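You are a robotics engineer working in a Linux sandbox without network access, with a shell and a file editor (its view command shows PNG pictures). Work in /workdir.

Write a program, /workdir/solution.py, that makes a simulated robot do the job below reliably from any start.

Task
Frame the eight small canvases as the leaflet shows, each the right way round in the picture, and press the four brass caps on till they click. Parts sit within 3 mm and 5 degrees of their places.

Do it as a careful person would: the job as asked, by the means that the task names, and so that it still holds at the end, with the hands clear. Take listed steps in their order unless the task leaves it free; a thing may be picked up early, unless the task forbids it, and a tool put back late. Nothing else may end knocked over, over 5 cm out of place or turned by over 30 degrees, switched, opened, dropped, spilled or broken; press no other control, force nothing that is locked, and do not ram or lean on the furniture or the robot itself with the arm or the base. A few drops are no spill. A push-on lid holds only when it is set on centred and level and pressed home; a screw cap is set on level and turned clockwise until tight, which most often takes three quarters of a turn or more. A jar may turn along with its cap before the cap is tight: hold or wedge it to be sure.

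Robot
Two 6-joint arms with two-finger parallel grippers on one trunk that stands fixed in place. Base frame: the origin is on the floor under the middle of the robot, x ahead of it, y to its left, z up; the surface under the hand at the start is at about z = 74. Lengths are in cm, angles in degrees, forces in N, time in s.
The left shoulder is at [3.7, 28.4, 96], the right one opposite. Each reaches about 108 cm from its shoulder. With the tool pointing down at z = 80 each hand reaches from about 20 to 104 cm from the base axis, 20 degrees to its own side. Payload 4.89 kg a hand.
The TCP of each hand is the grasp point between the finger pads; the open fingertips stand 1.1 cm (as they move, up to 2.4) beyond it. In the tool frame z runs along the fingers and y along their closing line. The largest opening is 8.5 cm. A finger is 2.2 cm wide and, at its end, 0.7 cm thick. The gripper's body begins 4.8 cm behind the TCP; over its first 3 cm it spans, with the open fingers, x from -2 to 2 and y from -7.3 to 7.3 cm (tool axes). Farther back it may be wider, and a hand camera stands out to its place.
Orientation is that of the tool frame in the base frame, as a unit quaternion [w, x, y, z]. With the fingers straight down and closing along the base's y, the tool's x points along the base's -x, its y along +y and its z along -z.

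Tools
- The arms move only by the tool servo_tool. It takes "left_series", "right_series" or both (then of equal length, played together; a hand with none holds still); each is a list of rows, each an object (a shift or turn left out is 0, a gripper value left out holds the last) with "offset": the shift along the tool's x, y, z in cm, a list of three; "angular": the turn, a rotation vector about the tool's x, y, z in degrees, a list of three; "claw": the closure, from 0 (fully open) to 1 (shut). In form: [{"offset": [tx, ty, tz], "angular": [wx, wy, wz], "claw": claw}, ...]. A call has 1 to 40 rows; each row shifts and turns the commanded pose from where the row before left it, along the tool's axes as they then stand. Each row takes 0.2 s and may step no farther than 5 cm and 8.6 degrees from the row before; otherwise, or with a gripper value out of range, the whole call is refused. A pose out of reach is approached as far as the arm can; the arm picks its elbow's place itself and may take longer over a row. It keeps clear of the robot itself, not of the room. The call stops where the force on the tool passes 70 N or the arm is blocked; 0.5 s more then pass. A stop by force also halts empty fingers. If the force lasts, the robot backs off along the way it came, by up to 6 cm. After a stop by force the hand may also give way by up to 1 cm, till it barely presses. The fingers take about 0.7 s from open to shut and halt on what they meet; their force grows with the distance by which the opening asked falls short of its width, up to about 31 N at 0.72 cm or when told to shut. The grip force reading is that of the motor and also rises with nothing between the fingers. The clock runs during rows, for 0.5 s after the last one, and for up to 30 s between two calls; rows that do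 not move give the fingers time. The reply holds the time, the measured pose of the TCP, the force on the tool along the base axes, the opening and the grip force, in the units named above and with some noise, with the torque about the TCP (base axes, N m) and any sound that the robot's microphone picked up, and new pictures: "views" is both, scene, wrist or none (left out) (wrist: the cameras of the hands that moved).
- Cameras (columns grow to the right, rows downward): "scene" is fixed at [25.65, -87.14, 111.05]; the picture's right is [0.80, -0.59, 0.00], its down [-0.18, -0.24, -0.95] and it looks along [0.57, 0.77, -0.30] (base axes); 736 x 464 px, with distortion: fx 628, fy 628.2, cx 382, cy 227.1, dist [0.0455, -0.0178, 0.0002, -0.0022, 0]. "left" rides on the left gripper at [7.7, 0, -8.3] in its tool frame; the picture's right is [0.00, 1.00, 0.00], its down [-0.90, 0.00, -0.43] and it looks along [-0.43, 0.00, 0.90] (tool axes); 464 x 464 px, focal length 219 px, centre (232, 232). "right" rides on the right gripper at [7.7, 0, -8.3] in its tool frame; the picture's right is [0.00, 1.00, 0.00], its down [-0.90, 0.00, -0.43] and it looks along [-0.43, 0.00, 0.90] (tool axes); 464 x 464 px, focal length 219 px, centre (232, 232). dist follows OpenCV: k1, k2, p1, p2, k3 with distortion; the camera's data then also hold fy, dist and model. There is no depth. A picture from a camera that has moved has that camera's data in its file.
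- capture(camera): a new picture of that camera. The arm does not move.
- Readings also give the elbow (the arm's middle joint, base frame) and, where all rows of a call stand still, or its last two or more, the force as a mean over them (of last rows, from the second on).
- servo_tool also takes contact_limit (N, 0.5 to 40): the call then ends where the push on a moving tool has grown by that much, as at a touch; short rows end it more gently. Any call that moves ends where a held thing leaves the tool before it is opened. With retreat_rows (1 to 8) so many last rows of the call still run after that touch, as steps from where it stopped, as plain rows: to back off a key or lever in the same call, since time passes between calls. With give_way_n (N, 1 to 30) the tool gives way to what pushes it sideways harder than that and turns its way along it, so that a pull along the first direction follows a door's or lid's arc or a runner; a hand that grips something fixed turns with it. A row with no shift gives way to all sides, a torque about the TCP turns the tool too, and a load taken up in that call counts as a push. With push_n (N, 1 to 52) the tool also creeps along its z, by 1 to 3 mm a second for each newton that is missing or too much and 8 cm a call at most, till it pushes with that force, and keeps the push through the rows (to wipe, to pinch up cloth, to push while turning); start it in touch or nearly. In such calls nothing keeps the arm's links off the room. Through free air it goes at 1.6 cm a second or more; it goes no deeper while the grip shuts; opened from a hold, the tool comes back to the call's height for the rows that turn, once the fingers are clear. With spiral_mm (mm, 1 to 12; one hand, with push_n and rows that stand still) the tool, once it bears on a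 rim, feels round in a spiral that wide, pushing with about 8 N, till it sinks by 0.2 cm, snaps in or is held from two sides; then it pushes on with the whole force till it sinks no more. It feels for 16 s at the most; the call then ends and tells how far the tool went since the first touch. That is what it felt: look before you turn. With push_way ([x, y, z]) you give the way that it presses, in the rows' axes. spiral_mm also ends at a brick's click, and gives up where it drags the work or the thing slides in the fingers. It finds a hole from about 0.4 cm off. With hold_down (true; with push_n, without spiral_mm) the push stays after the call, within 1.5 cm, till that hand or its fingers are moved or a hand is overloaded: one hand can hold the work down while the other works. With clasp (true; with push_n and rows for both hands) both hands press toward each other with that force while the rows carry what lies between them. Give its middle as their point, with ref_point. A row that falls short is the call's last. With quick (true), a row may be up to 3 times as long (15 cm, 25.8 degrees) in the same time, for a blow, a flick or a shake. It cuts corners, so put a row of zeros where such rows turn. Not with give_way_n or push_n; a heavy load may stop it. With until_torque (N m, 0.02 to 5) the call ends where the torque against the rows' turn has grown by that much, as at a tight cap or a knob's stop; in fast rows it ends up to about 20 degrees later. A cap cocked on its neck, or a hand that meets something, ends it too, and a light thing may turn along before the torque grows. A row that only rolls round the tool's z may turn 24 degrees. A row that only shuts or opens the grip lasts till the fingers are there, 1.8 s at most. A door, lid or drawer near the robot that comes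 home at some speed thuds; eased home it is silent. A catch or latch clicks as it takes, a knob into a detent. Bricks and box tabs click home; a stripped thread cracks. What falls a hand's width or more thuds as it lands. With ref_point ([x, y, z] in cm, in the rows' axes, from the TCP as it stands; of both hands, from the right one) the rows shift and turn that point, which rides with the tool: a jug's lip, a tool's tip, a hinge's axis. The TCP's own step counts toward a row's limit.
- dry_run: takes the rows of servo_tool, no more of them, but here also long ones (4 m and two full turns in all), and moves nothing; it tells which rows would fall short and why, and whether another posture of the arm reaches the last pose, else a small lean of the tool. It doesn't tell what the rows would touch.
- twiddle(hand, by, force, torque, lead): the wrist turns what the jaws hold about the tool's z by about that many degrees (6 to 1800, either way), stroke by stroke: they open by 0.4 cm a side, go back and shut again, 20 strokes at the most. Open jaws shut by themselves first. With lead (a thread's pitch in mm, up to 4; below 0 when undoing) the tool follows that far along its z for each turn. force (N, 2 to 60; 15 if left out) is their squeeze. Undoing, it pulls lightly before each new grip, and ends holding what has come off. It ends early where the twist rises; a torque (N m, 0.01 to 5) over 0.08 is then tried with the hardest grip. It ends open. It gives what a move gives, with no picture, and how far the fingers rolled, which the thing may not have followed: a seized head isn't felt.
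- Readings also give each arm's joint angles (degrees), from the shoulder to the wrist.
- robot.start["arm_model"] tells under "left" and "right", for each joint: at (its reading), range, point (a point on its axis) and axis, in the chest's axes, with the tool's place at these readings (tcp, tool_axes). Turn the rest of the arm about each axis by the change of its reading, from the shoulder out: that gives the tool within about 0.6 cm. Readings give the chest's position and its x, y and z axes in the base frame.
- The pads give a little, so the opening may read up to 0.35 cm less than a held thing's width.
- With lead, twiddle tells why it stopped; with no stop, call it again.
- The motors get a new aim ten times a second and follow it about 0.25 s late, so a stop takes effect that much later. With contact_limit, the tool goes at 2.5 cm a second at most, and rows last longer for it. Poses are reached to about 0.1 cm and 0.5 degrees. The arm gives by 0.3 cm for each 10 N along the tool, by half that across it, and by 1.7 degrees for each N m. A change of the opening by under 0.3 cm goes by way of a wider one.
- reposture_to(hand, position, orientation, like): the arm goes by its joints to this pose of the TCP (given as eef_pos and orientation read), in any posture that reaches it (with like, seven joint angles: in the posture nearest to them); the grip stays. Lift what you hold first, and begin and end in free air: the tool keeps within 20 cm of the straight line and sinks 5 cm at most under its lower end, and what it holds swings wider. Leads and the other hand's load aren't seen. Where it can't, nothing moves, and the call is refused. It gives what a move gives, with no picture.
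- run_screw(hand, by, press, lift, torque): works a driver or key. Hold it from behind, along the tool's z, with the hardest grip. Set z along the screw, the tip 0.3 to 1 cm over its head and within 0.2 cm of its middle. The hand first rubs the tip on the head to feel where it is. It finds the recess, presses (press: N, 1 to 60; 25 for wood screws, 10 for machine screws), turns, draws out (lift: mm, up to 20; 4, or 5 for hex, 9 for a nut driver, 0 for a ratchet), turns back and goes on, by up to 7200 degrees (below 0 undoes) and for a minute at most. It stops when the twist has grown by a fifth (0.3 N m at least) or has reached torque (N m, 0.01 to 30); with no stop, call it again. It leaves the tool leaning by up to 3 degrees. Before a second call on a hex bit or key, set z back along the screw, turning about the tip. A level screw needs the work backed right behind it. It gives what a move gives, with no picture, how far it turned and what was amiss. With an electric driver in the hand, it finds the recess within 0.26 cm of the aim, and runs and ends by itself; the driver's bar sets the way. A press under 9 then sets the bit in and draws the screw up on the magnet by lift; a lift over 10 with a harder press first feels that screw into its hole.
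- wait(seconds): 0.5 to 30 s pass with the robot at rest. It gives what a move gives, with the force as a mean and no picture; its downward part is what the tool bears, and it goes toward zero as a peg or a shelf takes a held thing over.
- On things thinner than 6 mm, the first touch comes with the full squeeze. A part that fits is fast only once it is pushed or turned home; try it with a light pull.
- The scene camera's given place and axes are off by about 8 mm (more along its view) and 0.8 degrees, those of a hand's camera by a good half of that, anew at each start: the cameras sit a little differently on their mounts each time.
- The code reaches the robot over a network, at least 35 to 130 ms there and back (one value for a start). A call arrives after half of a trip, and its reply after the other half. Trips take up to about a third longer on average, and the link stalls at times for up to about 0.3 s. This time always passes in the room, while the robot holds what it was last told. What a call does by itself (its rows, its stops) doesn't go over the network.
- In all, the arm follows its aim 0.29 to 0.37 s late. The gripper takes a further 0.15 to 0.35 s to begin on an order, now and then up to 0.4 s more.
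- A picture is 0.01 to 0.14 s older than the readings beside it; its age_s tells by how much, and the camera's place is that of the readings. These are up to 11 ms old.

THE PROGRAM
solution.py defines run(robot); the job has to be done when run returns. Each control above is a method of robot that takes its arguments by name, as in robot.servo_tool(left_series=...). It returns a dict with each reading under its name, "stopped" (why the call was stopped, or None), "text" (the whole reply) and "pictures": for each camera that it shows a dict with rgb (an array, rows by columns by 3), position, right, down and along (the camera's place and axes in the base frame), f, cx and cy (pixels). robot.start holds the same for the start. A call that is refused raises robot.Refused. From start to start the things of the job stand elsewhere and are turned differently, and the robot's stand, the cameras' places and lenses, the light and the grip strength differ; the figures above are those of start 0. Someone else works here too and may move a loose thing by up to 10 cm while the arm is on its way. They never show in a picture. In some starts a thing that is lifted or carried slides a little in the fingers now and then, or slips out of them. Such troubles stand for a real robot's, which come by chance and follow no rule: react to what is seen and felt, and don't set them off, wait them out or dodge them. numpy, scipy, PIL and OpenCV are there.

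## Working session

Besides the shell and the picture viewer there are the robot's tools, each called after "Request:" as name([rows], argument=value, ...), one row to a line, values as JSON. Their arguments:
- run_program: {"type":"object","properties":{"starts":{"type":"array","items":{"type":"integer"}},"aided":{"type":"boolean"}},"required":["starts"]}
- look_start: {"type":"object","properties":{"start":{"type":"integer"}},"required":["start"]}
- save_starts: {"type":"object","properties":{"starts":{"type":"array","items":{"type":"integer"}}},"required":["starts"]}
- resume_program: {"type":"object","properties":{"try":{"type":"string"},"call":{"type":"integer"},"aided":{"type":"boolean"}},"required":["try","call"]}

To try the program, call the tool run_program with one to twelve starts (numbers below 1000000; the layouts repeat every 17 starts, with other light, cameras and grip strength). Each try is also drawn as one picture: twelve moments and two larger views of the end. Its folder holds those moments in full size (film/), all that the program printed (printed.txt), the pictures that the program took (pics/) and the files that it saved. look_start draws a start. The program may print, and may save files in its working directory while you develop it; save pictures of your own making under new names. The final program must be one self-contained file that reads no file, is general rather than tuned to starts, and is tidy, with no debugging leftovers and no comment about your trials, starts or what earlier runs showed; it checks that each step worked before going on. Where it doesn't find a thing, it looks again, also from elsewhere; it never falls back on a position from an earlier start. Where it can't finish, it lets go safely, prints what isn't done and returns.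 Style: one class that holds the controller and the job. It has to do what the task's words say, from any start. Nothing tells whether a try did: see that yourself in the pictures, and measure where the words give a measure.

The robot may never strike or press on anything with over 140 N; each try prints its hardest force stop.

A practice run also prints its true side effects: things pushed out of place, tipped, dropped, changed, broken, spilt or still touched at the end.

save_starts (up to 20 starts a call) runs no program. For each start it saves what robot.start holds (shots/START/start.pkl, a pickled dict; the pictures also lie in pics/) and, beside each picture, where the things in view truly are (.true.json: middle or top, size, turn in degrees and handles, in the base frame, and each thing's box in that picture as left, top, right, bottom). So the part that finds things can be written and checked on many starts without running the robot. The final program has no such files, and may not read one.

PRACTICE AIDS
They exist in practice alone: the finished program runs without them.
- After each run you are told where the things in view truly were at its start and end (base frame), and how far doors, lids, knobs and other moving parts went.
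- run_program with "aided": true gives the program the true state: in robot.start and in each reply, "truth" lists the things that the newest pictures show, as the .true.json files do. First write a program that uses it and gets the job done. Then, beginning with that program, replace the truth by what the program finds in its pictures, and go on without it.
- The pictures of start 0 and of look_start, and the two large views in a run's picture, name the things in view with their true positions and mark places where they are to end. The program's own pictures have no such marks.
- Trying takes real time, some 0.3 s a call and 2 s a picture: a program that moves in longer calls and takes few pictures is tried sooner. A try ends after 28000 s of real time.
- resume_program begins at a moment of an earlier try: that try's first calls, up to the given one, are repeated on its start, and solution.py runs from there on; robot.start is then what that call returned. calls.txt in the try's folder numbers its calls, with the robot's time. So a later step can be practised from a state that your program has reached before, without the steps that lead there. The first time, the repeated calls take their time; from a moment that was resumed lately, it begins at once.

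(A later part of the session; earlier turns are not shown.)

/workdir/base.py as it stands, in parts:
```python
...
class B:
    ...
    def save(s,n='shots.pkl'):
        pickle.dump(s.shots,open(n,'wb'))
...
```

Request:
run_program(starts=[47,48,49,50,51,52,53,54,55,56,57,58])

```text
start 47: the program ran to its end; ended at 716 s after 352 calls; force stops 0; side effects: none; picture: runs/029_start47/film.png
truly, at the start (base frame, cm): backing board middle [86.3, 7.4, 76.2], turned -93.0 degrees; blue mini canvas middle [82.6, 51.6, 74.8], turned -9.0 degrees; yellow mini canvas middle [68.9, 29.8, 74.8], turned -123.0 degrees; orange mini canvas middle [95.8, 42.2, 74.8], turned 99.0 degrees; purple mini canvas middle [82.5, 29.0, 74.8], turned 79.0 degrees; teal mini canvas middle [100.9, 29.7, 74.8], turned -63.0 degrees; green mini canvas middle [71.8, 51.5, 74.8], turned -160.0 degrees; brown mini canvas middle [69.5, 40.6, 74.8], turned -73.0 degrees; red mini canvas middle [81.8, 41.0, 74.8], turned -57.0 degrees; long frame rail middle [78.7, -13.4, 75.2], turned 0.0 degrees; long frame rail middle [81.4, -18.4, 75.2], turned -3.0 degrees; short frame rail middle [75.6, -26.5, 75.2], turned -13.0 degrees; short frame rail middle [72.3, -38.3, 75.2], turned -23.0 degrees; corner cap middle [92.0, -24.1, 74.8], turned -103.0 degrees; corner cap middle [89.8, -39.9, 74.8], turned -160.0 degrees; corner cap middle [94.1, -31.4, 74.8], turned 27.0 degrees
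truly, at the end (base frame, cm): backing board middle [75.4, 4.8, 76.2], turned -89.0 degrees; blue mini canvas middle [79.8, 14.6, 75.9], turned -89.0 degrees; yellow mini canvas middle [79.9, 8.0, 75.9], turned -89.0 degrees; orange mini canvas middle [80.0, 1.7, 75.9], turned -89.0 degrees; purple mini canvas middle [80.1, -4.7, 75.9], turned -89.0 degrees; teal mini canvas middle [70.9, 14.3, 75.9], turned -89.0 degrees; green mini canvas middle [70.9, 8.0, 75.9], turned -89.0 degrees; brown mini canvas middle [71.1, 1.5, 75.9], turned -89.0 degrees; red mini canvas middle [71.1, -4.8, 75.9], turned -89.0 degrees; long frame rail middle [64.8, 4.6, 76.3], turned 91.0 degrees; long frame rail middle [86.0, 4.9, 76.3], turned 91.0 degrees; short frame rail middle [75.6, -9.7, 76.3], turned 1.0 degrees; short frame rail middle [75.1, 19.3, 76.3], turned 1.0 degrees; corner cap middle [65.1, -9.8, 78.4], turned -90.0 degrees; corner cap middle [85.7, 19.5, 78.4], turned -117.0 degrees; corner cap middle [64.6, 19.1, 78.4], turned 62.0 degrees
The picture is framed and all four caps clicked.

start 48: the program ran to its end; ended at 686 s after 341 calls; force stops 0; side effects: none; picture: runs/029_start48/film.png
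truly, at the start (base frame, cm): backing board middle [82.5, -5.9, 76.2], turned -104.0 degrees; blue mini canvas middle [77.3, 41.8, 74.8], turned -14.0 degrees; yellow mini canvas middle [70.0, 16.5, 74.8], turned 86.0 degrees; orange mini canvas middle [97.2, 35.1, 74.8], turned 159.0 degrees; purple mini canvas middle [80.1, 18.1, 74.8], turned 95.0 degrees; teal mini canvas middle [92.4, 20.5, 74.8], turned -110.0 degrees; green mini canvas middle [67.3, 42.6, 74.8], turned 67.0 degrees; brown mini canvas middle [69.0, 28.6, 74.8], turned -155.0 degrees; red mini canvas middle [82.2, 30.2, 74.8], turned -62.0 degrees; long frame rail middle [87.0, -27.7, 75.2], turned 0.0 degrees; long frame rail middle [79.7, -31.7, 75.2], turned -1.0 degrees; short frame rail middle [75.4, -39.5, 75.2], turned 5.0 degrees; short frame rail middle [81.9, -51.3, 75.2], turned -168.0 degrees; corner cap middle [90.4, -37.7, 74.8], turned -86.0 degrees; corner cap middle [95.0, -41.1, 74.8], turned -88.0 degrees; corner cap middle [108.7, -35.1, 74.8], turned 122.0 degrees
truly, at the end (base frame, cm): backing board middle [76.7, -6.5, 76.2], turned -89.0 degrees; blue mini canvas middle [81.1, 3.2, 75.9], turned -89.0 degrees; yellow mini canvas middle [81.2, -3.3, 75.9], turned -89.0 degrees; orange mini canvas middle [81.2, -9.7, 75.9], turned -89.0 degrees; purple mini canvas middle [81.3, -16.1, 75.9], turned -89.0 degrees; teal mini canvas middle [72.1, 3.1, 75.9], turned -90.0 degrees; green mini canvas middle [72.1, -3.4, 75.9], turned -89.0 degrees; brown mini canvas middle [72.2, -9.8, 75.9], turned -89.0 degrees; red mini canvas middle [72.3, -16.2, 75.9], turned -89.0 degrees; long frame rail middle [87.3, -6.3, 76.3], turned 91.0 degrees; long frame rail middle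 [66.1, -6.7, 76.3], turned 91.0 degrees; short frame rail middle [76.8, -21.0, 76.3], turned 1.0 degrees; short frame rail middle [76.4, 8.0, 76.3], turned -179.0 degrees; corner cap middle [65.9, 7.8, 78.4], turned -49.0 degrees; corner cap middle [66.3, -21.1, 78.4], turned -143.0 degrees; corner cap middle [87.0, 8.1, 78.4], turned -6.0 degrees
The picture is framed and all four caps clicked.

start 49: the program ran to its end; ended at 655 s after 333 calls; force stops 0; side effects: none; picture: runs/029_start49/film.png
truly, at the start (base frame, cm): backing board middle [81.0, -5.0, 76.2], turned -90.0 degrees; blue mini canvas middle [83.8, 48.2, 74.8], turned 173.0 degrees; yellow mini canvas middle [71.6, 17.1, 74.8], turned 116.0 degrees; orange mini canvas middle [94.4, 30.2, 74.8], turned -154.0 degrees; purple mini canvas middle [85.8, 21.2, 74.8], turned 84.0 degrees; teal mini canvas middle [98.9, 7.5, 74.8], turned 37.0 degrees; green mini canvas middle [71.6, 42.3, 74.8], turned 131.0 degrees; brown mini canvas middle [70.9, 25.6, 74.8], turned 98.0 degrees; red mini canvas middle [81.8, 30.7, 74.8], turned -90.0 degrees; long frame rail middle [88.2, -24.8, 75.2], turned 3.0 degrees; long frame rail middle [79.5, -32.0, 75.2], turned 8.0 degrees; short frame rail middle [75.1, -38.7, 75.2], turned -5.0 degrees; short frame rail middle [75.7, -44.4, 75.2], turned 6.0 degrees; corner cap middle [96.5, -41.7, 74.8], turned 29.0 degrees; corner cap middle [90.0, -52.6, 74.8], turned 142.0 degrees; corner cap middle [102.7, -33.8, 74.8], turned 122.0 degrees
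truly, at the end (base frame, cm): backing board middle [76.9, -5.6, 76.2], turned -90.0 degrees; blue mini canvas middle [81.3, 4.1, 75.9], turned -90.0 degrees; yellow mini canvas middle [81.3, -2.4, 75.9], turned -90.0 degrees; orange mini canvas middle [81.4, -8.8, 75.9], turned -90.0 degrees; purple mini canvas middle [81.3, -15.1, 75.9], turned -90.0 degrees; teal mini canvas middle [72.5, 4.0, 75.9], turned -91.0 degrees; green mini canvas middle [72.5, -2.4, 75.9], turned -90.0 degrees; brown mini canvas middle [72.5, -8.8, 75.9], turned -90.0 degrees; red mini canvas middle [72.4, -15.2, 75.9], turned -90.0 degrees; long frame rail middle [87.5, -5.6, 76.3], turned 90.0 degrees; long frame rail middle [66.3, -5.6, 76.3], turned 90.0 degrees; short frame rail middle [76.9, 8.9, 76.3], turned 0.0 degrees; short frame rail middle [76.8, -20.1, 76.3], turned 0.0 degrees; corner cap middle [66.3, -20.0, 78.4], turned 45.0 degrees; corner cap middle [87.4, -20.1, 78.4], turned 131.0 degrees; corner cap middle [87.5, 8.8, 78.4], turned 146.0 degrees
The picture is framed and all four caps clicked.

start 50: the program ran to its end; ended at 856 s after 404 calls; force stops 0; side effects: none; picture: runs/029_start50/film.png
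truly, at the start (base frame, cm): backing board middle [80.5, 1.7, 76.2], turned -168.0 degrees; blue mini canvas middle [96.3, 50.3, 74.8], turned 57.0 degrees; yellow mini canvas middle [66.3, 23.0, 74.8], turned -4.0 degrees; orange mini canvas middle [96.2, 37.1, 74.8], turned 101.0 degrees; purple mini canvas middle [76.7, 25.9, 74.8], turned 64.0 degrees; teal mini canvas middle [92.8, 26.4, 74.8], turned -155.0 degrees; green mini canvas middle [81.0, 45.2, 74.8], turned 70.0 degrees; brown mini canvas middle [70.2, 41.7, 74.8], turned -61.0 degrees; red mini canvas middle [82.0, 34.9, 74.8], turned -85.0 degrees; long frame rail middle [83.9, -18.2, 75.2], turned -179.0 degrees; long frame rail middle [82.0, -22.5, 75.2], turned -1.0 degrees; short frame rail middle [76.6, -27.0, 75.2], turned 2.0 degrees; short frame rail middle [81.6, -45.5, 75.2], turned -54.0 degrees; corner cap middle [96.2, -30.5, 74.8], turned -97.0 degrees; corner cap middle [94.3, -46.2, 74.8], turned -66.0 degrees; corner cap middle [101.3, -26.1, 74.8], turned -119.0 degrees
truly, at the end (base frame, cm): backing board middle [78.9, -13.8, 76.2], turned -179.0 degrees; blue mini canvas middle [88.5, -18.1, 75.9], turned -179.0 degrees; yellow mini canvas middle [82.2, -18.1, 75.9], turned -179.0 degrees; orange mini canvas middle [75.7, -18.3, 75.9], turned -179.0 degrees; purple mini canvas middle [69.3, -18.4, 75.9], turned -179.0 degrees; teal mini canvas middle [88.3, -9.1, 75.9], turned -179.0 degrees; green mini canvas middle [81.9, -9.2, 75.9], turned -179.0 degrees; brown mini canvas middle [75.5, -9.5, 75.9], turned -179.0 degrees; red mini canvas middle [69.2, -9.5, 75.9], turned -179.0 degrees; long frame rail middle [78.7, -3.2, 76.3], turned -179.0 degrees; long frame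 rail middle [79.2, -24.3, 76.3], turned 1.0 degrees; short frame rail middle [64.4, -14.1, 76.3], turned 91.0 degrees; short frame rail middle [93.4, -13.4, 76.3], turned 91.0 degrees; corner cap middle [64.2, -3.6, 78.4], turned -75.0 degrees; corner cap middle [93.1, -2.9, 78.4], turned -48.0 degrees; corner cap middle [64.7, -24.7, 78.4], turned -118.0 degrees
teal: it slipped out of the fingers
The picture is framed and all four caps clicked.

start 51: the program ran to its end; ended at 667 s after 322 calls; force stops 0; side effects: none; picture: runs/029_start51/film.png
truly, at the start (base frame, cm): backing board middle [81.3, -1.7, 76.2], turned -88.0 degrees; blue mini canvas middle [76.7, 50.5, 74.8], turned -102.0 degrees; yellow mini canvas middle [70.0, 21.1, 74.8], turned -154.0 degrees; orange mini canvas middle [92.0, 33.7, 74.8], turned 83.0 degrees; purple mini canvas middle [82.1, 18.7, 74.8], turned 86.0 degrees; teal mini canvas middle [93.6, 23.0, 74.8], turned -74.0 degrees; green mini canvas middle [66.3, 50.7, 74.8], turned -116.0 degrees; brown mini canvas middle [77.9, 41.0, 74.8], turned -63.0 degrees; red mini canvas middle [81.2, 30.7, 74.8], turned -99.0 degrees; long frame rail middle [82.0, -22.1, 75.2], turned 2.0 degrees; long frame rail middle [80.8, -28.0, 75.2], turned -1.0 degrees; short frame rail middle [77.5, -35.0, 75.2], turned -5.0 degrees; short frame rail middle [73.4, -46.7, 75.2], turned -141.0 degrees; corner cap middle [92.7, -31.9, 74.8], turned -74.0 degrees; corner cap middle [88.1, -42.2, 74.8], turned -53.0 degrees; corner cap middle [109.0, -34.3, 74.8], turned 73.0 degrees
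truly, at the end (base frame, cm): backing board middle [76.4, -2.2, 76.2], turned -91.0 degrees; blue mini canvas middle [81.1, 7.3, 75.9], turned -91.0 degrees; yellow mini canvas middle [81.0, 0.8, 75.9], turned -91.0 degrees; orange mini canvas middle [80.9, -5.5, 75.9], turned -91.0 degrees; purple mini canvas middle [80.7, -11.9, 75.9], turned -91.0 degrees; teal mini canvas middle [72.2, 7.5, 75.9], turned -91.0 degrees; green mini canvas middle [72.0, 1.1, 75.9], turned -91.0 degrees; brown mini canvas middle [71.9, -5.3, 75.9], turned -91.0 degrees; red mini canvas middle [71.7, -11.7, 75.9], turned -91.0 degrees; long frame rail middle [65.8, -1.9, 76.3], turned 89.0 degrees; long frame rail middle [87.1, -2.5, 76.3], turned 89.0 degrees; short frame rail middle [76.0, -16.7, 76.3], turned -1.0 degrees; short frame rail middle [76.7, 12.3, 76.3], turned 179.0 degrees; corner cap middle [66.3, 12.5, 78.4], turned -39.0 degrees; corner cap middle [65.5, -16.4, 78.4], turned -30.0 degrees; corner cap middle [86.6, -16.9, 78.4], turned 142.0 degrees
The picture is framed and all four caps clicked.

start 52: the program ran to its end; ended at 760 s after 377 calls; force stops 0; side effects: none; picture: runs/029_start52/film.png
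truly, at the start (base frame, cm): backing board middle [84.2, -4.0, 76.2], turned -154.0 degrees; blue mini canvas middle [80.8, 34.4, 74.8], turned -95.0 degrees; yellow mini canvas middle [69.5, 17.5, 74.8], turned 87.0 degrees; orange mini canvas middle [92.7, 35.4, 74.8], turned -88.0 degrees; purple mini canvas middle [79.5, 18.5, 74.8], turned 78.0 degrees; teal mini canvas middle [94.3, 20.7, 74.8], turned -89.0 degrees; green mini canvas middle [78.6, 47.6, 74.8], turned -159.0 degrees; brown mini canvas middle [66.8, 27.1, 74.8], turned 49.0 degrees; red mini canvas middle [84.1, 26.9, 74.8], turned -97.0 degrees; long frame rail middle [86.4, -24.6, 75.2], turned -1.0 degrees; long frame rail middle [87.5, -29.7, 75.2], turned -3.0 degrees; short frame rail middle [76.7, -37.7, 75.2], turned 2.0 degrees; short frame rail middle [77.2, -51.5, 75.2], turned -47.0 degrees; corner cap middle [95.2, -35.1, 74.8], turned -80.0 degrees; corner cap middle [90.2, -44.4, 74.8], turned 52.0 degrees; corner cap middle [94.6, -39.5, 74.8], turned -7.0 degrees
truly, at the end (base frame, cm): backing board middle [79.9, -8.0, 76.2], turned 175.0 degrees; blue mini canvas middle [89.1, -13.3, 75.9], turned 175.0 degrees; yellow mini canvas middle [82.6, -12.7, 75.9], turned 175.0 degrees; orange mini canvas middle [76.2, -12.2, 75.9], turned 175.0 degrees; purple mini canvas middle [70.0, -11.7, 75.9], turned 175.0 degrees; teal mini canvas middle [89.8, -4.5, 75.9], turned 175.0 degrees; green mini canvas middle [83.4, -3.9, 75.9], turned 175.0 degrees; brown mini canvas middle [77.0, -3.3, 75.9], turned 175.0 degrees; red mini canvas middle [70.7, -2.7, 75.9], turned 175.0 degrees; long frame rail middle [80.9, 2.5, 76.3], turned -5.0 degrees; long frame rail middle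 [78.9, -18.6, 76.3], turned -5.0 degrees; short frame rail middle [94.3, -9.4, 76.3], turned 85.0 degrees; short frame rail middle [65.5, -6.8, 76.3], turned 85.0 degrees; corner cap middle [93.3, -19.8, 78.4], turned -67.0 degrees; corner cap middle [66.4, 3.7, 78.4], turned 89.0 degrees; corner cap middle [64.5, -17.3, 78.4], turned 10.0 degrees
The picture is framed and all four caps clicked.

start 53: the program ran to its end; ended at 814 s after 369 calls; force stops 0; side effects: none; picture: runs/029_start53/film.png
truly, at the start (base frame, cm): backing board middle [78.6, 3.0, 76.2], turned -13.0 degrees; blue mini canvas middle [79.0, 45.0, 74.8], turned 116.0 degrees; yellow mini canvas middle [70.3, 26.3, 74.8], turned 106.0 degrees; orange mini canvas middle [95.3, 36.6, 74.8], turned -178.0 degrees; purple mini canvas middle [81.2, 24.8, 74.8], turned 75.0 degrees; teal mini canvas middle [95.9, 24.2, 74.8], turned -116.0 degrees; green mini canvas middle [68.8, 52.3, 74.8], turned 28.0 degrees; brown mini canvas middle [68.4, 38.0, 74.8], turned -48.0 degrees; red mini canvas middle [86.0, 33.7, 74.8], turned -82.0 degrees; long frame rail middle [80.2, -16.8, 75.2], turned -9.0 degrees; long frame rail middle [79.5, -25.8, 75.2], turned -10.0 degrees; short frame rail middle [75.0, -33.5, 75.2], turned 0.0 degrees; short frame rail middle [72.3, -49.6, 75.2], turned -48.0 degrees; corner cap middle [86.6, -42.0, 74.8], turned -160.0 degrees; corner cap middle [84.1, -48.5, 74.8], turned 70.0 degrees; corner cap middle [92.3, -40.2, 74.8], turned 115.0 degrees
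truly, at the end (base frame, cm): backing board middle [78.9, 2.9, 76.2], turned -13.0 degrees; blue mini canvas middle [70.6, 9.5, 75.9], turned -13.0 degrees; yellow mini canvas middle [76.9, 8.0, 75.9], turned -13.0 degrees; orange mini canvas middle [83.1, 6.6, 75.9], turned -13.0 degrees; purple mini canvas middle [89.3, 5.1, 75.9], turned -13.0 degrees; teal mini canvas middle [68.6, 0.7, 75.9], turned -13.0 degrees; green mini canvas middle [74.8, -0.7, 75.9], turned -13.0 degrees; brown mini canvas middle [81.0, -2.2, 75.9], turned -13.0 degrees; red mini canvas middle [87.3, -3.7, 75.9], turned -13.0 degrees; long frame rail middle [76.5, -7.4, 76.3], turned -13.0 degrees; long frame rail middle [81.4, 13.2, 76.3], turned -13.0 degrees; short frame rail middle [64.8, 6.2, 76.3], turned 77.0 degrees; short frame rail middle [93.1, -0.5, 76.3], turned 77.0 degrees; corner cap middle [67.3, 16.5, 78.4], turned -111.0 degrees; corner cap middle [62.5, -4.1, 78.4], turned 100.0 degrees; corner cap middle [95.4, 9.9, 78.4], turned 64.0 degrees
short rail: it slipped out of the fingers
short rail: it slipped out of the fingers
The picture is framed and all four caps clicked.

start 54: the program ran to its end; ended at 728 s after 352 calls; force stops 0; side effects: none; picture: runs/029_start54/film.png
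truly, at the start (base frame, cm): backing board middle [83.0, 14.6, 76.2], turned -92.0 degrees; blue mini canvas middle [91.6, 60.9, 74.8], turned -75.0 degrees; yellow mini canvas middle [65.0, 41.3, 74.8], turned -155.0 degrees; orange mini canvas middle [91.6, 49.3, 74.8], turned -60.0 degrees; purple mini canvas middle [77.1, 37.4, 74.8], turned 88.0 degrees; teal mini canvas middle [95.3, 38.9, 74.8], turned 116.0 degrees; green mini canvas middle [71.5, 66.1, 74.8], turned -36.0 degrees; brown mini canvas middle [68.9, 54.1, 74.8], turned 85.0 degrees; red mini canvas middle [79.9, 44.5, 74.8], turned -85.0 degrees; long frame rail middle [86.6, -6.8, 75.2], turned 3.0 degrees; long frame rail middle [79.6, -14.3, 75.2], turned -1.0 degrees; short frame rail middle [76.5, -18.5, 75.2], turned 1.0 degrees; short frame rail middle [73.4, -25.9, 75.2], turned 3.0 degrees; corner cap middle [92.7, -19.2, 74.8], turned -88.0 degrees; corner cap middle [90.8, -24.0, 74.8], turned -109.0 degrees; corner cap middle [105.9, -19.3, 74.8], turned -104.0 degrees
truly, at the end (base frame, cm): backing board middle [75.9, 12.3, 76.2], turned -88.0 degrees; blue mini canvas middle [79.9, 22.1, 75.9], turned -88.0 degrees; yellow mini canvas middle [80.2, 15.6, 75.9], turned -88.0 degrees; orange mini canvas middle [80.4, 9.2, 75.9], turned -88.0 degrees; purple mini canvas middle [80.7, 2.8, 75.9], turned -88.0 degrees; teal mini canvas middle [71.0, 21.8, 75.9], turned -88.0 degrees; green mini canvas middle [71.3, 15.2, 75.9], turned -88.0 degrees; brown mini canvas middle [71.5, 8.8, 75.9], turned -88.0 degrees; red mini canvas middle [71.7, 2.5, 75.9], turned -88.0 degrees; long frame rail middle [65.3, 11.8, 76.3], turned 92.0 degrees; long frame rail middle [86.5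, 12.7, 76.3], turned -88.0 degrees; short frame rail middle [76.4, -2.2, 76.3], turned 2.0 degrees; short frame rail middle [75.4, 26.8, 76.3], turned 2.0 degrees; corner cap middle [65.9, -2.6, 78.4], turned -90.0 degrees; corner cap middle [85.9, 27.1, 78.4], turned -88.0 degrees; corner cap middle [87.0, -1.8, 78.4], turned -131.0 degrees
teal: it slipped out of the fingers
The picture is framed and all four caps clicked.

start 55: the program ran to its end; ended at 804 s after 411 calls; force stops 0; side effects: none; picture: runs/029_start55/film.png
truly, at the start (base frame, cm): backing board middle [80.9, 4.6, 76.2], turned -22.0 degrees; blue mini canvas middle [81.8, 50.5, 74.8], turned 166.0 degrees; yellow mini canvas middle [70.4, 29.1, 74.8], turned 99.0 degrees; orange mini canvas middle [93.9, 38.5, 74.8], turned -38.0 degrees; purple mini canvas middle [81.3, 27.5, 74.8], turned 75.0 degrees; teal mini canvas middle [91.7, 26.2, 74.8], turned -80.0 degrees; green mini canvas middle [68.8, 52.4, 74.8], turned 101.0 degrees; brown mini canvas middle [69.0, 42.9, 74.8], turned -27.0 degrees; red mini canvas middle [81.4, 38.4, 74.8], turned -68.0 degrees; long frame rail middle [79.5, -16.6, 75.2], turned 6.0 degrees; long frame rail middle [82.9, -22.7, 75.2], turned 1.0 degrees; short frame rail middle [77.6, -28.4, 75.2], turned -3.0 degrees; short frame rail middle [88.4, -43.7, 75.2], turned -173.0 degrees; corner cap middle [97.9, -17.7, 74.8], turned -50.0 degrees; corner cap middle [81.8, -37.2, 74.8], turned 62.0 degrees; corner cap middle [102.0, -28.6, 74.8], turned 111.0 degrees
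truly, at the end (base frame, cm): backing board middle [80.2, -11.5, 76.2], turned 0.0 degrees; blue mini canvas middle [70.6, -7.0, 75.9], turned 0.0 degrees; yellow mini canvas middle [77.0, -7.0, 75.9], turned -1.0 degrees; orange mini canvas middle [83.5, -6.9, 75.9], turned 0.0 degrees; purple mini canvas middle [89.8, -6.9, 75.9], turned 0.0 degrees; teal mini canvas middle [70.6, -15.9, 75.9], turned 0.0 degrees; green mini canvas middle [77.1, -15.9, 75.9], turned 0.0 degrees; brown mini canvas middle [83.5, -15.8, 75.9], turned 0.0 degrees; red mini canvas middle [89.9, -15.8, 75.9], turned 0.0 degrees; long frame rail middle [80.3, -22.0, 76.3], turned 0.0 degrees; long frame rail middle [80.1, -0.9, 76.3], turned 0.0 degrees; short frame rail middle [94.7, -11.3, 76.3], turned 90.0 degrees; short frame rail middle [65.7, -11.5, 76.3], turned -90.0 degrees; corner cap middle [65.8, -22.1, 78.4], turned -47.0 degrees; corner cap middle [65.7, -1.0, 78.4], turned 94.0 degrees; corner cap middle [94.7, -21.9, 78.4], turned 111.0 degrees
The picture is framed and all four caps clicked.

start 56: the program ran to its end; ended at 864 s after 424 calls; force stops 0; side effects: none; picture: runs/029_start56/film.png
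truly, at the start (base frame, cm): backing board middle [84.5, -4.5, 76.2], turned -17.0 degrees; blue mini canvas middle [80.1, 51.5, 74.8], turned 46.0 degrees; yellow mini canvas middle [65.3, 21.8, 74.8], turned -99.0 degrees; orange mini canvas middle [90.8, 44.1, 74.8], turned 65.0 degrees; purple mini canvas middle [75.4, 18.0, 74.8], turned -92.0 degrees; teal mini canvas middle [99.0, 17.0, 74.8], turned -116.0 degrees; green mini canvas middle [68.4, 49.7, 74.8], turned 87.0 degrees; brown mini canvas middle [68.3, 31.8, 74.8], turned 73.0 degrees; red mini canvas middle [88.1, 25.5, 74.8], turned 17.0 degrees; long frame rail middle [84.6, -52.6, 75.2], turned -174.0 degrees; long frame rail middle [83.9, -26.7, 75.2], turned -5.0 degrees; short frame rail middle [81.7, -33.7, 75.2], turned -6.0 degrees; short frame rail middle [76.1, -43.6, 75.2], turned -1.0 degrees; corner cap middle [96.1, -38.9, 74.8], turned -122.0 degrees; corner cap middle [97.4, -34.6, 74.8], turned -68.0 degrees; corner cap middle [104.8, -32.7, 74.8], turned 104.0 degrees
truly, at the end (base frame, cm): backing board middle [81.1, -33.0, 76.2], turned 4.0 degrees; blue mini canvas middle [71.3, -29.2, 75.9], turned 4.0 degrees; yellow mini canvas middle [77.6, -28.8, 75.9], turned 3.0 degrees; orange mini canvas middle [84.0, -28.3, 75.9], turned 4.0 degrees; purple mini canvas middle [90.3, -27.8, 75.9], turned 4.0 degrees; teal mini canvas middle [71.8, -38.0, 75.9], turned 4.0 degrees; green mini canvas middle [78.2, -37.6, 75.9], turned 4.0 degrees; brown mini canvas middle [84.6, -37.1, 75.9], turned 4.0 degrees; red mini canvas middle [91.0, -36.7, 75.9], turned 4.0 degrees; long frame rail middle [81.8, -43.5, 76.3], turned -176.0 degrees; long frame rail middle [80.3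, -22.4, 76.3], turned 4.0 degrees; short frame rail middle [95.5, -31.9, 76.3], turned 94.0 degrees; short frame rail middle [66.7, -33.9, 76.3], turned 94.0 degrees; corner cap middle [67.4, -44.5, 78.4], turned -112.0 degrees; corner cap middle [66.0, -23.5, 78.4], turned -44.0 degrees; corner cap middle [96.2, -42.5, 78.4], turned 113.0 degrees
brown: it slipped out of the fingers
green: it slipped out of the fingers
long rail: it slipped out of the fingers
cap: it slipped out of the fingers
cap: no grip reaches it
cap: no grip reaches it
cap: no grip reaches it
cap: no grip reaches it
cap: no grip reaches it
cap: no grip reaches it
Not fitted: cap

start 57: the program ran to its end; ended at 650 s after 325 calls; force stops 0; side effects: none; picture: runs/029_start57/film.png
truly, at the start (base frame, cm): backing board middle [78.3, 0.6, 76.2], turned 93.0 degrees; blue mini canvas middle [92.9, 49.5, 74.8], turned 44.0 degrees; yellow mini canvas middle [69.0, 24.4, 74.8], turned 94.0 degrees; orange mini canvas middle [94.6, 31.6, 74.8], turned 132.0 degrees; purple mini canvas middle [79.5, 23.7, 74.8], turned 86.0 degrees; teal mini canvas middle [93.5, 22.2, 74.8], turned -82.0 degrees; green mini canvas middle [69.6, 47.0, 74.8], turned -140.0 degrees; brown mini canvas middle [73.4, 36.6, 74.8], turned 97.0 degrees; red mini canvas middle [82.3, 34.7, 74.8], turned -171.0 degrees; long frame rail middle [80.3, -21.0, 75.2], turned -2.0 degrees; long frame rail middle [85.8, -27.9, 75.2], turned 2.0 degrees; short frame rail middle [74.8, -33.0, 75.2], turned -2.0 degrees; short frame rail middle [78.4, -49.1, 75.2], turned 5.0 degrees; corner cap middle [85.6, -39.3, 74.8], turned -66.0 degrees; corner cap middle [101.6, -41.8, 74.8], turned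 -122.0 degrees; corner cap middle [89.4, -32.8, 74.8], turned -111.0 degrees
truly, at the end (base frame, cm): backing board middle [76.4, -1.8, 76.2], turned 91.0 degrees; blue mini canvas middle [80.7, 8.0, 75.9], turned -89.0 degrees; yellow mini canvas middle [80.9, 1.5, 75.9], turned -89.0 degrees; orange mini canvas middle [80.9, -4.9, 75.9], turned -89.0 degrees; purple mini canvas middle [81.0, -11.3, 75.9], turned -89.0 degrees; teal mini canvas middle [71.9, 7.9, 75.9], turned -89.0 degrees; green mini canvas middle [71.9, 1.3, 75.9], turned -89.0 degrees; brown mini canvas middle [72.0, -5.0, 75.9], turned -89.0 degrees; red mini canvas middle [72.0, -11.4, 75.9], turned -89.0 degrees; long frame rail middle [87.0, -1.6, 76.3], turned 91.0 degrees; long frame rail middle [65.9, -1.8, 76.3], turned 91.0 degrees; short frame rail middle [76.6, -16.2, 76.3], turned 1.0 degrees; short frame rail middle [76.2, 12.8, 76.3], turned 1.0 degrees; corner cap middle [66.1, -16.3, 78.4], turned -46.0 degrees; corner cap middle [87.2, -16.1, 78.4], turned -107.0 degrees; corner cap middle [86.8, 12.8, 78.4], turned -22.0 degrees
The picture is framed and all four caps clicked.

start 58: the program ran to its end; ended at 745 s after 367 calls; force stops 0; side effects: none; picture: runs/029_start58/film.png
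truly, at the start (base frame, cm): backing board middle [82.5, 12.1, 76.2], turned 174.0 degrees; blue mini canvas middle [83.7, 56.3, 74.8], turned 78.0 degrees; yellow mini canvas middle [66.7, 30.3, 74.8], turned 86.0 degrees; orange mini canvas middle [102.1, 41.9, 74.8], turned -116.0 degrees; purple mini canvas middle [81.2, 30.3, 74.8], turned 91.0 degrees; teal mini canvas middle [90.7, 31.5, 74.8], turned -89.0 degrees; green mini canvas middle [69.8, 49.9, 74.8], turned -96.0 degrees; brown mini canvas middle [69.7, 40.0, 74.8], turned 107.0 degrees; red mini canvas middle [81.2, 44.8, 74.8], turned 122.0 degrees; long frame rail middle [83.2, -12.1, 75.2], turned 1.0 degrees; long frame rail middle [80.0, -17.3, 75.2], turned 4.0 degrees; short frame rail middle [80.3, -23.6, 75.2], turned 2.0 degrees; short frame rail middle [79.1, -39.0, 75.2], turned -98.0 degrees; corner cap middle [99.3, -23.9, 74.8], turned -106.0 degrees; corner cap middle [93.1, -38.0, 74.8], turned 131.0 degrees; corner cap middle [94.6, -30.2, 74.8], turned -153.0 degrees
truly, at the end (base frame, cm): backing board middle [79.2, -12.5, 76.2], turned 179.0 degrees; blue mini canvas middle [69.7, -7.8, 75.9], turned -1.0 degrees; yellow mini canvas middle [76.1, -8.0, 75.9], turned -2.0 degrees; orange mini canvas middle [82.4, -8.1, 75.9], turned -1.0 degrees; purple mini canvas middle [88.8, -8.1, 75.9], turned -1.0 degrees; teal mini canvas middle [69.5, -16.7, 75.9], turned -1.0 degrees; green mini canvas middle [75.9, -16.8, 75.9], turned -1.0 degrees; brown mini canvas middle [82.4, -16.9, 75.9], turned -1.0 degrees; red mini canvas middle [88.8, -17.0, 75.9], turned -1.0 degrees; long frame rail middle [79.1, -23.0, 76.3], turned -1.0 degrees; long frame rail middle [79.4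, -1.9, 76.3], turned -1.0 degrees; short frame rail middle [64.8, -12.2, 76.3], turned 89.0 degrees; short frame rail middle [93.7, -12.6, 76.3], turned 89.0 degrees; corner cap middle [93.5, -23.2, 78.4], turned -107.0 degrees; corner cap middle [64.9, -1.7, 78.4], turned 159.0 degrees; corner cap middle [64.6, -22.8, 78.4], turned -148.0 degrees
The picture is framed and all four caps clicked.
```

View /workdir/runs/029_start56/film.png

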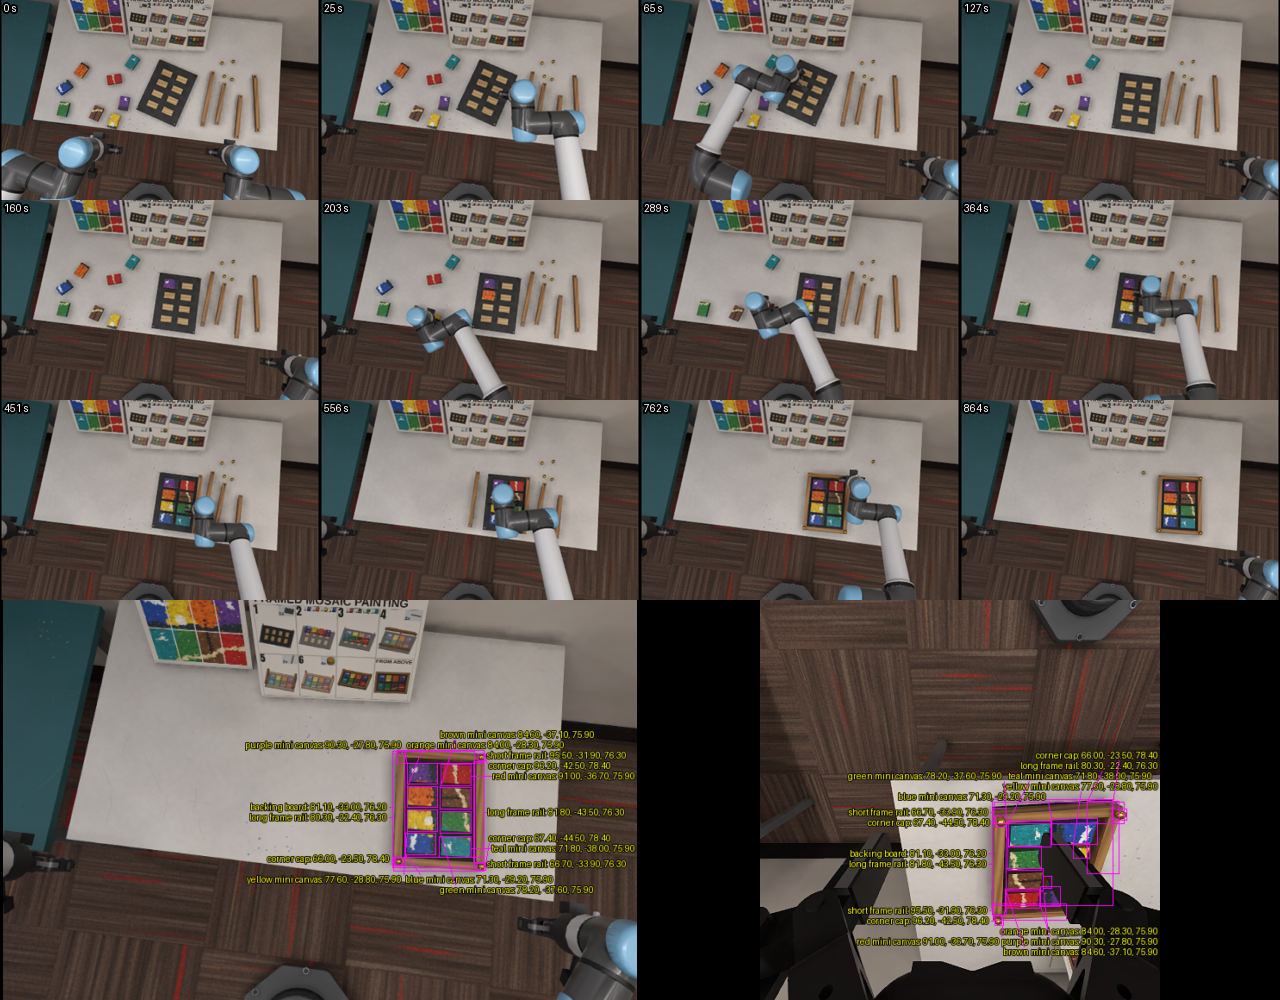

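```bash
cd /workdir/runs/029_start56; ls; ls film; ls pics | tail -8; ls pics | wc -l; tail -50 calls.txt | cut -c1-170
```

```text
calls.txt
film
film.png
pics
printed.txt
solution.py
00_0s.png
01_25s.png
02_65s.png
03_127s.png
04_160s.png
05_203s.png
06_289s.png
07_364s.png
08_451s.png
09_556s.png
10_762s.png
11_864s.png
467_right.json
467_right.png
468_right.json
468_right.png
470_right.json
470_right.png
471_right.json
471_right.png
282
375 741.8 s servo_tool
376 743.6 s servo_tool
377 744.5 s servo_tool
378 746.3 s servo_tool
379 747.6 s servo_tool
380 749.3 s servo_tool
381 750.6 s servo_tool
382 752.2 s servo_tool
383 753.5 s servo_tool
384 754.5 s servo_tool
385 756.8 s servo_tool
386 760.9 s servo_tool
387 762.2 s servo_tool
388 763.5 s servo_tool
389 765.3 s servo_tool
390 768.5 s servo_tool
391 770.3 s servo_tool
392 771.2 s servo_tool
393 772.8 s servo_tool
394 774.1 s servo_tool
395 775.9 s servo_tool
396 778.6 s servo_tool
397 780.1 s servo_tool
398 781.2 s servo_tool
399 783.0 s servo_tool
400 784.8 s servo_tool
401 786.5 s servo_tool
402 793.8 s servo_tool
403 796.2 s servo_tool
404 798.3 s servo_tool
405 800.3 s servo_tool
406 808.1 s servo_tool
407 810.1 s servo_tool
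408 812.0 s servo_tool
409 817.6 s servo_tool
410 819.4 s servo_tool
411 821.1 s servo_tool
412 826.3 s servo_tool
413 828.0 s servo_tool
414 829.9 s servo_tool
415 835.4 s servo_tool
416 837.2 s servo_tool
417 838.9 s servo_tool
418 844.2 s servo_tool
419 846.0 s servo_tool
420 847.8 s servo_tool
421 853.5 s servo_tool
422 855.2 s servo_tool
423 856.9 s servo_tool
424 864.0 s servo_tool
```

```bash
cd /workdir/runs/029_start56; ls pics/*.png | tail -24 | tr '\n' ' '; cat pics/470_right.json | tr -d ' \n' | cut -c1-600; python - <<'E'
from PIL import Image
import glob
fs=sorted(glob.glob('pics/*.png'))[-9:]
im=Image.new('RGB',(464*3,464*3))
for i,f in enumerate(fs): im.paste(Image.open(f),(464*(i%3),464*(i//3)))
im.save('/workdir/v/a.png')
E
```

```text
pics/435_right.png pics/436_right.png pics/437_right.png pics/445_right.png pics/446_right.png pics/447_right.png pics/448_right.png pics/449_right.png pics/455_right.png pics/456_right.png pics/457_right.png pics/458_right.png pics/459_right.png pics/460_right.png pics/461_right.png pics/462_right.png pics/463_right.png pics/464_right.png pics/465_right.png pics/466_right.png pics/467_right.png pics/468_right.png pics/470_right.png pics/471_right.png {"position":[89.07,-16.12,94.88],"right":[-0.3001,0.9538,0.0016],"down":[0.6883,0.2155,0.6927],"along":[0.6605,0.209,-0.7212],"f":218.8,"cx":232.0,"cy":232.0,"age_s":0.087}
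```

View /workdir/v/a.png

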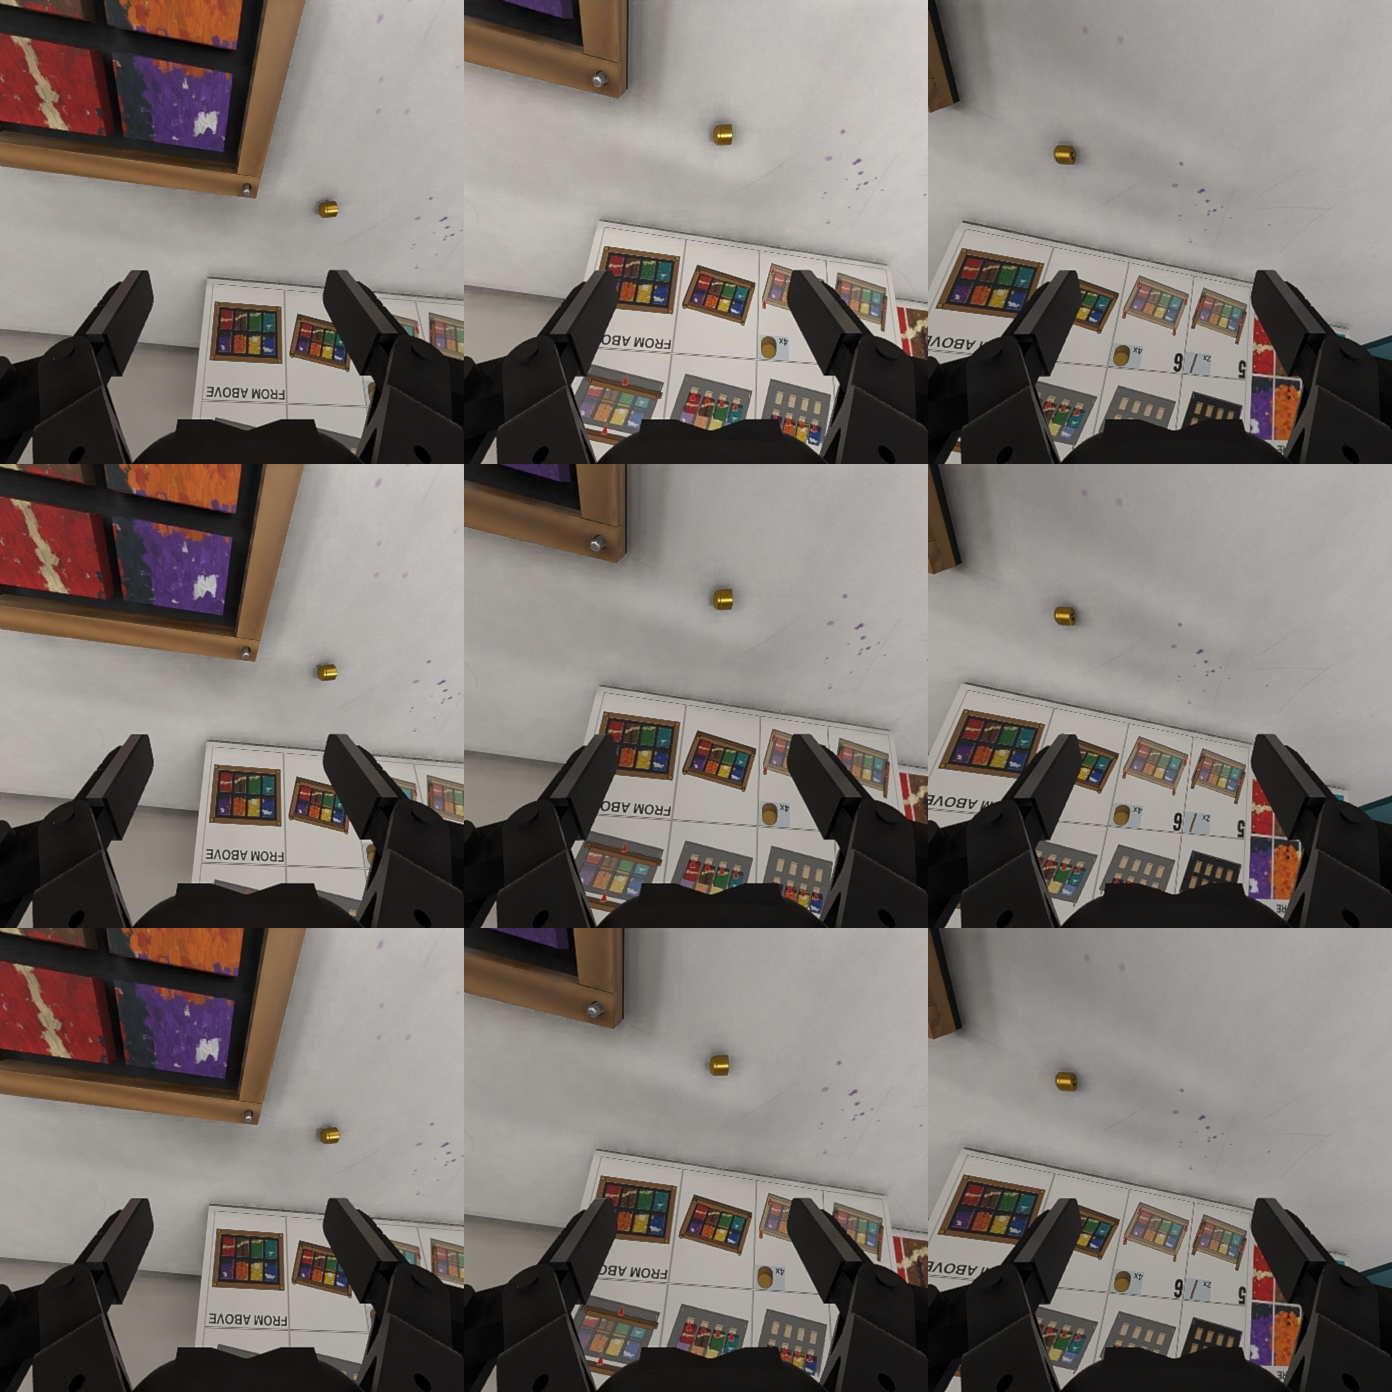

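```bash
cd /workdir/dev; cat exp_drop.py; echo ------; cat exp_cap.py; echo -----; cat t_br.py | head -30; cat t_tb.py | head -30
```

```text
from src import *
from dbg import P
import src
def go(d):
    rng=np.random.default_rng(int(abs(d.reading['left_eef_pos'][0]*1000+d.reading['right_eef_pos'][1]*77)))
    count={}; fit=d.fit; arrive=d.arrive
    def arr(hand,poses,*a,**k):
        if d.held and poses:
            m=min(d.table_margin((p@d.held.seat)[None,:3,3]) for p in poses)
            if m<2.5: d.log('  MARGIN %.1f'%m,d.held.part.name,len(poses))
        return arrive(hand,poses,*a,**k)
    d.arrive=arr
    def f(place):
        held=d.held; part=held.part; n=count.get(id(part),0)
        if n>={'canvas':0,'rail':1,'cap':2}[part.kind]: return fit(place)
        count[id(part)]=n+1
        goal=d.carry(d.board.pose@place)
        if part.kind=='cap':
            for _ in range(50):
                p=(d.board.pose@flat(rng.uniform(-13,13),rng.uniform(-9.5,9.5)))[:2,3]
                to=flat(*(p-goal[:2,3]))@d.aim[held.hand]
                if posture(d.arms[held.hand],to)[0]>1: break
        else:
            s=rng.uniform(0.15,0.6); v=(held.origin-goal)[:2,3]
            if abs(carried(inverse(d.board.pose),goal[:3,3]+np.r_[unit(v)*3,0])[:2]/(15,11)).max()>1: v=(d.board.pose-goal)[:2,3]*1.6
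            to=flat(*(s*v))@d.aim[held.hand]@flat(yaw=rng.uniform(-25,25))
        d.travel(held.hand,to)
        d.held=None; d.log('DROP',part.name,P(inverse(d.board.pose)@part.pose))
        d.servo(held.hand,[flat(*rng.normal(0,1,2))@to,to],held.width+1.2,still=3); d.grip(held.hand,0)
        part.pose=levelled(part.pose,TABLE); part.troubles=-1
        raise RuntimeError('test drop')
    d.fit=f
    nxt=d.next_part
    def np_():
        p=nxt()
        if p is not None and p.kind=='cap' and p.troubles>1:
            d.log('GIVEUP cap'); d.parts=[q for q in d.parts if q is not p]; return np_()
        return p
    d.next_part=np_
    src.SURVEYS=SURVEYS[:1]
    d.work()
------
from src import *
import src
def go(d):
    d.take_stock()
    d.attempt('board',d.draw_board_near)
    offs=iter([(0.15,0),(0,0.25),(-0.2,-0.2),(0.05,-0.1),(0,0),(0,0),(0,0),(0,0),(0,0)]+[(0,0)]*30)
    old=d.seat_cap
    def sc(tool,entry):
        o=next(offs); d.log('OFFSET',o)
        tool=flat(*o)@tool
        d.move(d.held.hand,raised(tool,entry+0.4))
        r=old(tool,entry); d.log('seat_cap',r,d.clicked,'h %.2f'%(d.tool(d.held.hand)-tool)[2,3]) ; return r
    d.seat_cap=sc
    for c in d.parts[12:]:
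        d.attempt('cap',d.bring,c)
-----
from off import *
def P(T): return '(%.2f %.2f %.2f y%.2f t%.1f)'%(*T[:3,3],yaw_of(T),tilt_of(T))
import glob
def state(run,n): 
    f=Framer.__new__(Framer); vars(f).update(pickle.load(open('/workdir/runs/%s/state_%d.pkl'%(run.replace('s','_start'),n),'rb')))
    for t in [f.board]+f.parts:
        if not hasattr(t,'faces'): t.faces=[(np.eye(4),t.face)] if getattr(t,'face',None) is not None else []
    return f
if __name__=='__main__':
  run='016s4'
  ns=sorted(int(p.split('_')[-1][:-4]) for p in glob.glob('/workdir/runs/016_start4/state_*.pkl')); print(ns)
  calls=[rview(run,i).call for i in range(30,62)]; print(list(zip(range(30,62),calls)))
  for n in ns:
    f=state(run,n)
    for p in f.parts[:8]:
        if p.troubles==1 and p.place is None:
            ids=[i for i,c in zip(range(30,62),calls) if c>n][:3]; V=[rview(run,i) for i in ids]
            x,y=p.pose[:2,3]; t=time.time()
            G=f.guesses(p,V,((x-16,x+16),(y-16,y+16)),LEVELS); print(p.name,ids,[P(g) for g in G[:3]],time.time()-t)
            for g in [p.pose]+G[:5]:
                r=fit_model(p,g,V,[],FALLEN['canvas'],(12,10,6,3,2),brush_terms); print('   ',P(r.pose),round(r.support,2),r.seen)
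            print([ (t['centre'],t['yaw']) for t in V[0].truth if p.name in t['name']])
from t_br import *
import src
def laststate(run):
    ns=sorted(int(p.split('_')[-1][:-4]) for p in glob.glob('/workdir/runs/%s/state_*.pkl'%run.replace('s','_start')))
    return state(run,ns[-1])
def at(run,i,f0):
    v=rview(run,i); f=Framer.__new__(Framer); f.table=v.table; f.parts=v.all[1:]
    for p in f.parts:
        if p.kind=='canvas': p.faces=[q for q in f0.parts if q.name==p.name][0].faces
    f.board=new_board(v.all[0].pose,[p for p in f.parts if p.place is not None]); return f,v
if __name__=='__main__':
  sup=[]
  for run in sys.argv[1:]:
    f0=laststate(run); n=0; T=0; errs=[]
    for fn in sorted(glob.glob('/workdir/runs/%s/views/*.pkl'%run.replace('s','_start')))[24:125]:
        i=int(fn[-7:-4]); f,v=at(run,i,f0)
        tr=[t for t in v.truth or [] if 'board' in t['name']]
        if not tr or not f.board.faces: continue
        c=np.array(tr[0]['centre'][:2]); e0=np.linalg.norm(f.board.pose[:2,3]-c)
        pa=fit_model(f.board,f.board.pose,[v],f.others(f.board),8*STEADY,(12,6,3,2),brush_terms)
        t=time.time(); r=f.track_board(v); T+=time.time()-t; n+=1
        e1=np.linalg.norm(f.board.pose[:2,3]-c)
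        if e0<.5 and pa.seen>20: sup.append(pa.support)
        if (not r and e0<1) or (r and e1>.25): print('  ',run,i,r,'err %.2f -> %.2f'%(e0,e1),'brush %.2f n%d'%(pa.support,pa.seen),len(f.board.faces))
        if r and e1<1: errs.append(e1)
    print(run,n,'%.2fs'%(T/n),'rms %.3f'%np.sqrt(np.mean(np.square(errs))),flush=True)
  print(np.sort(sup)[:12].round(2),len(sup))
```

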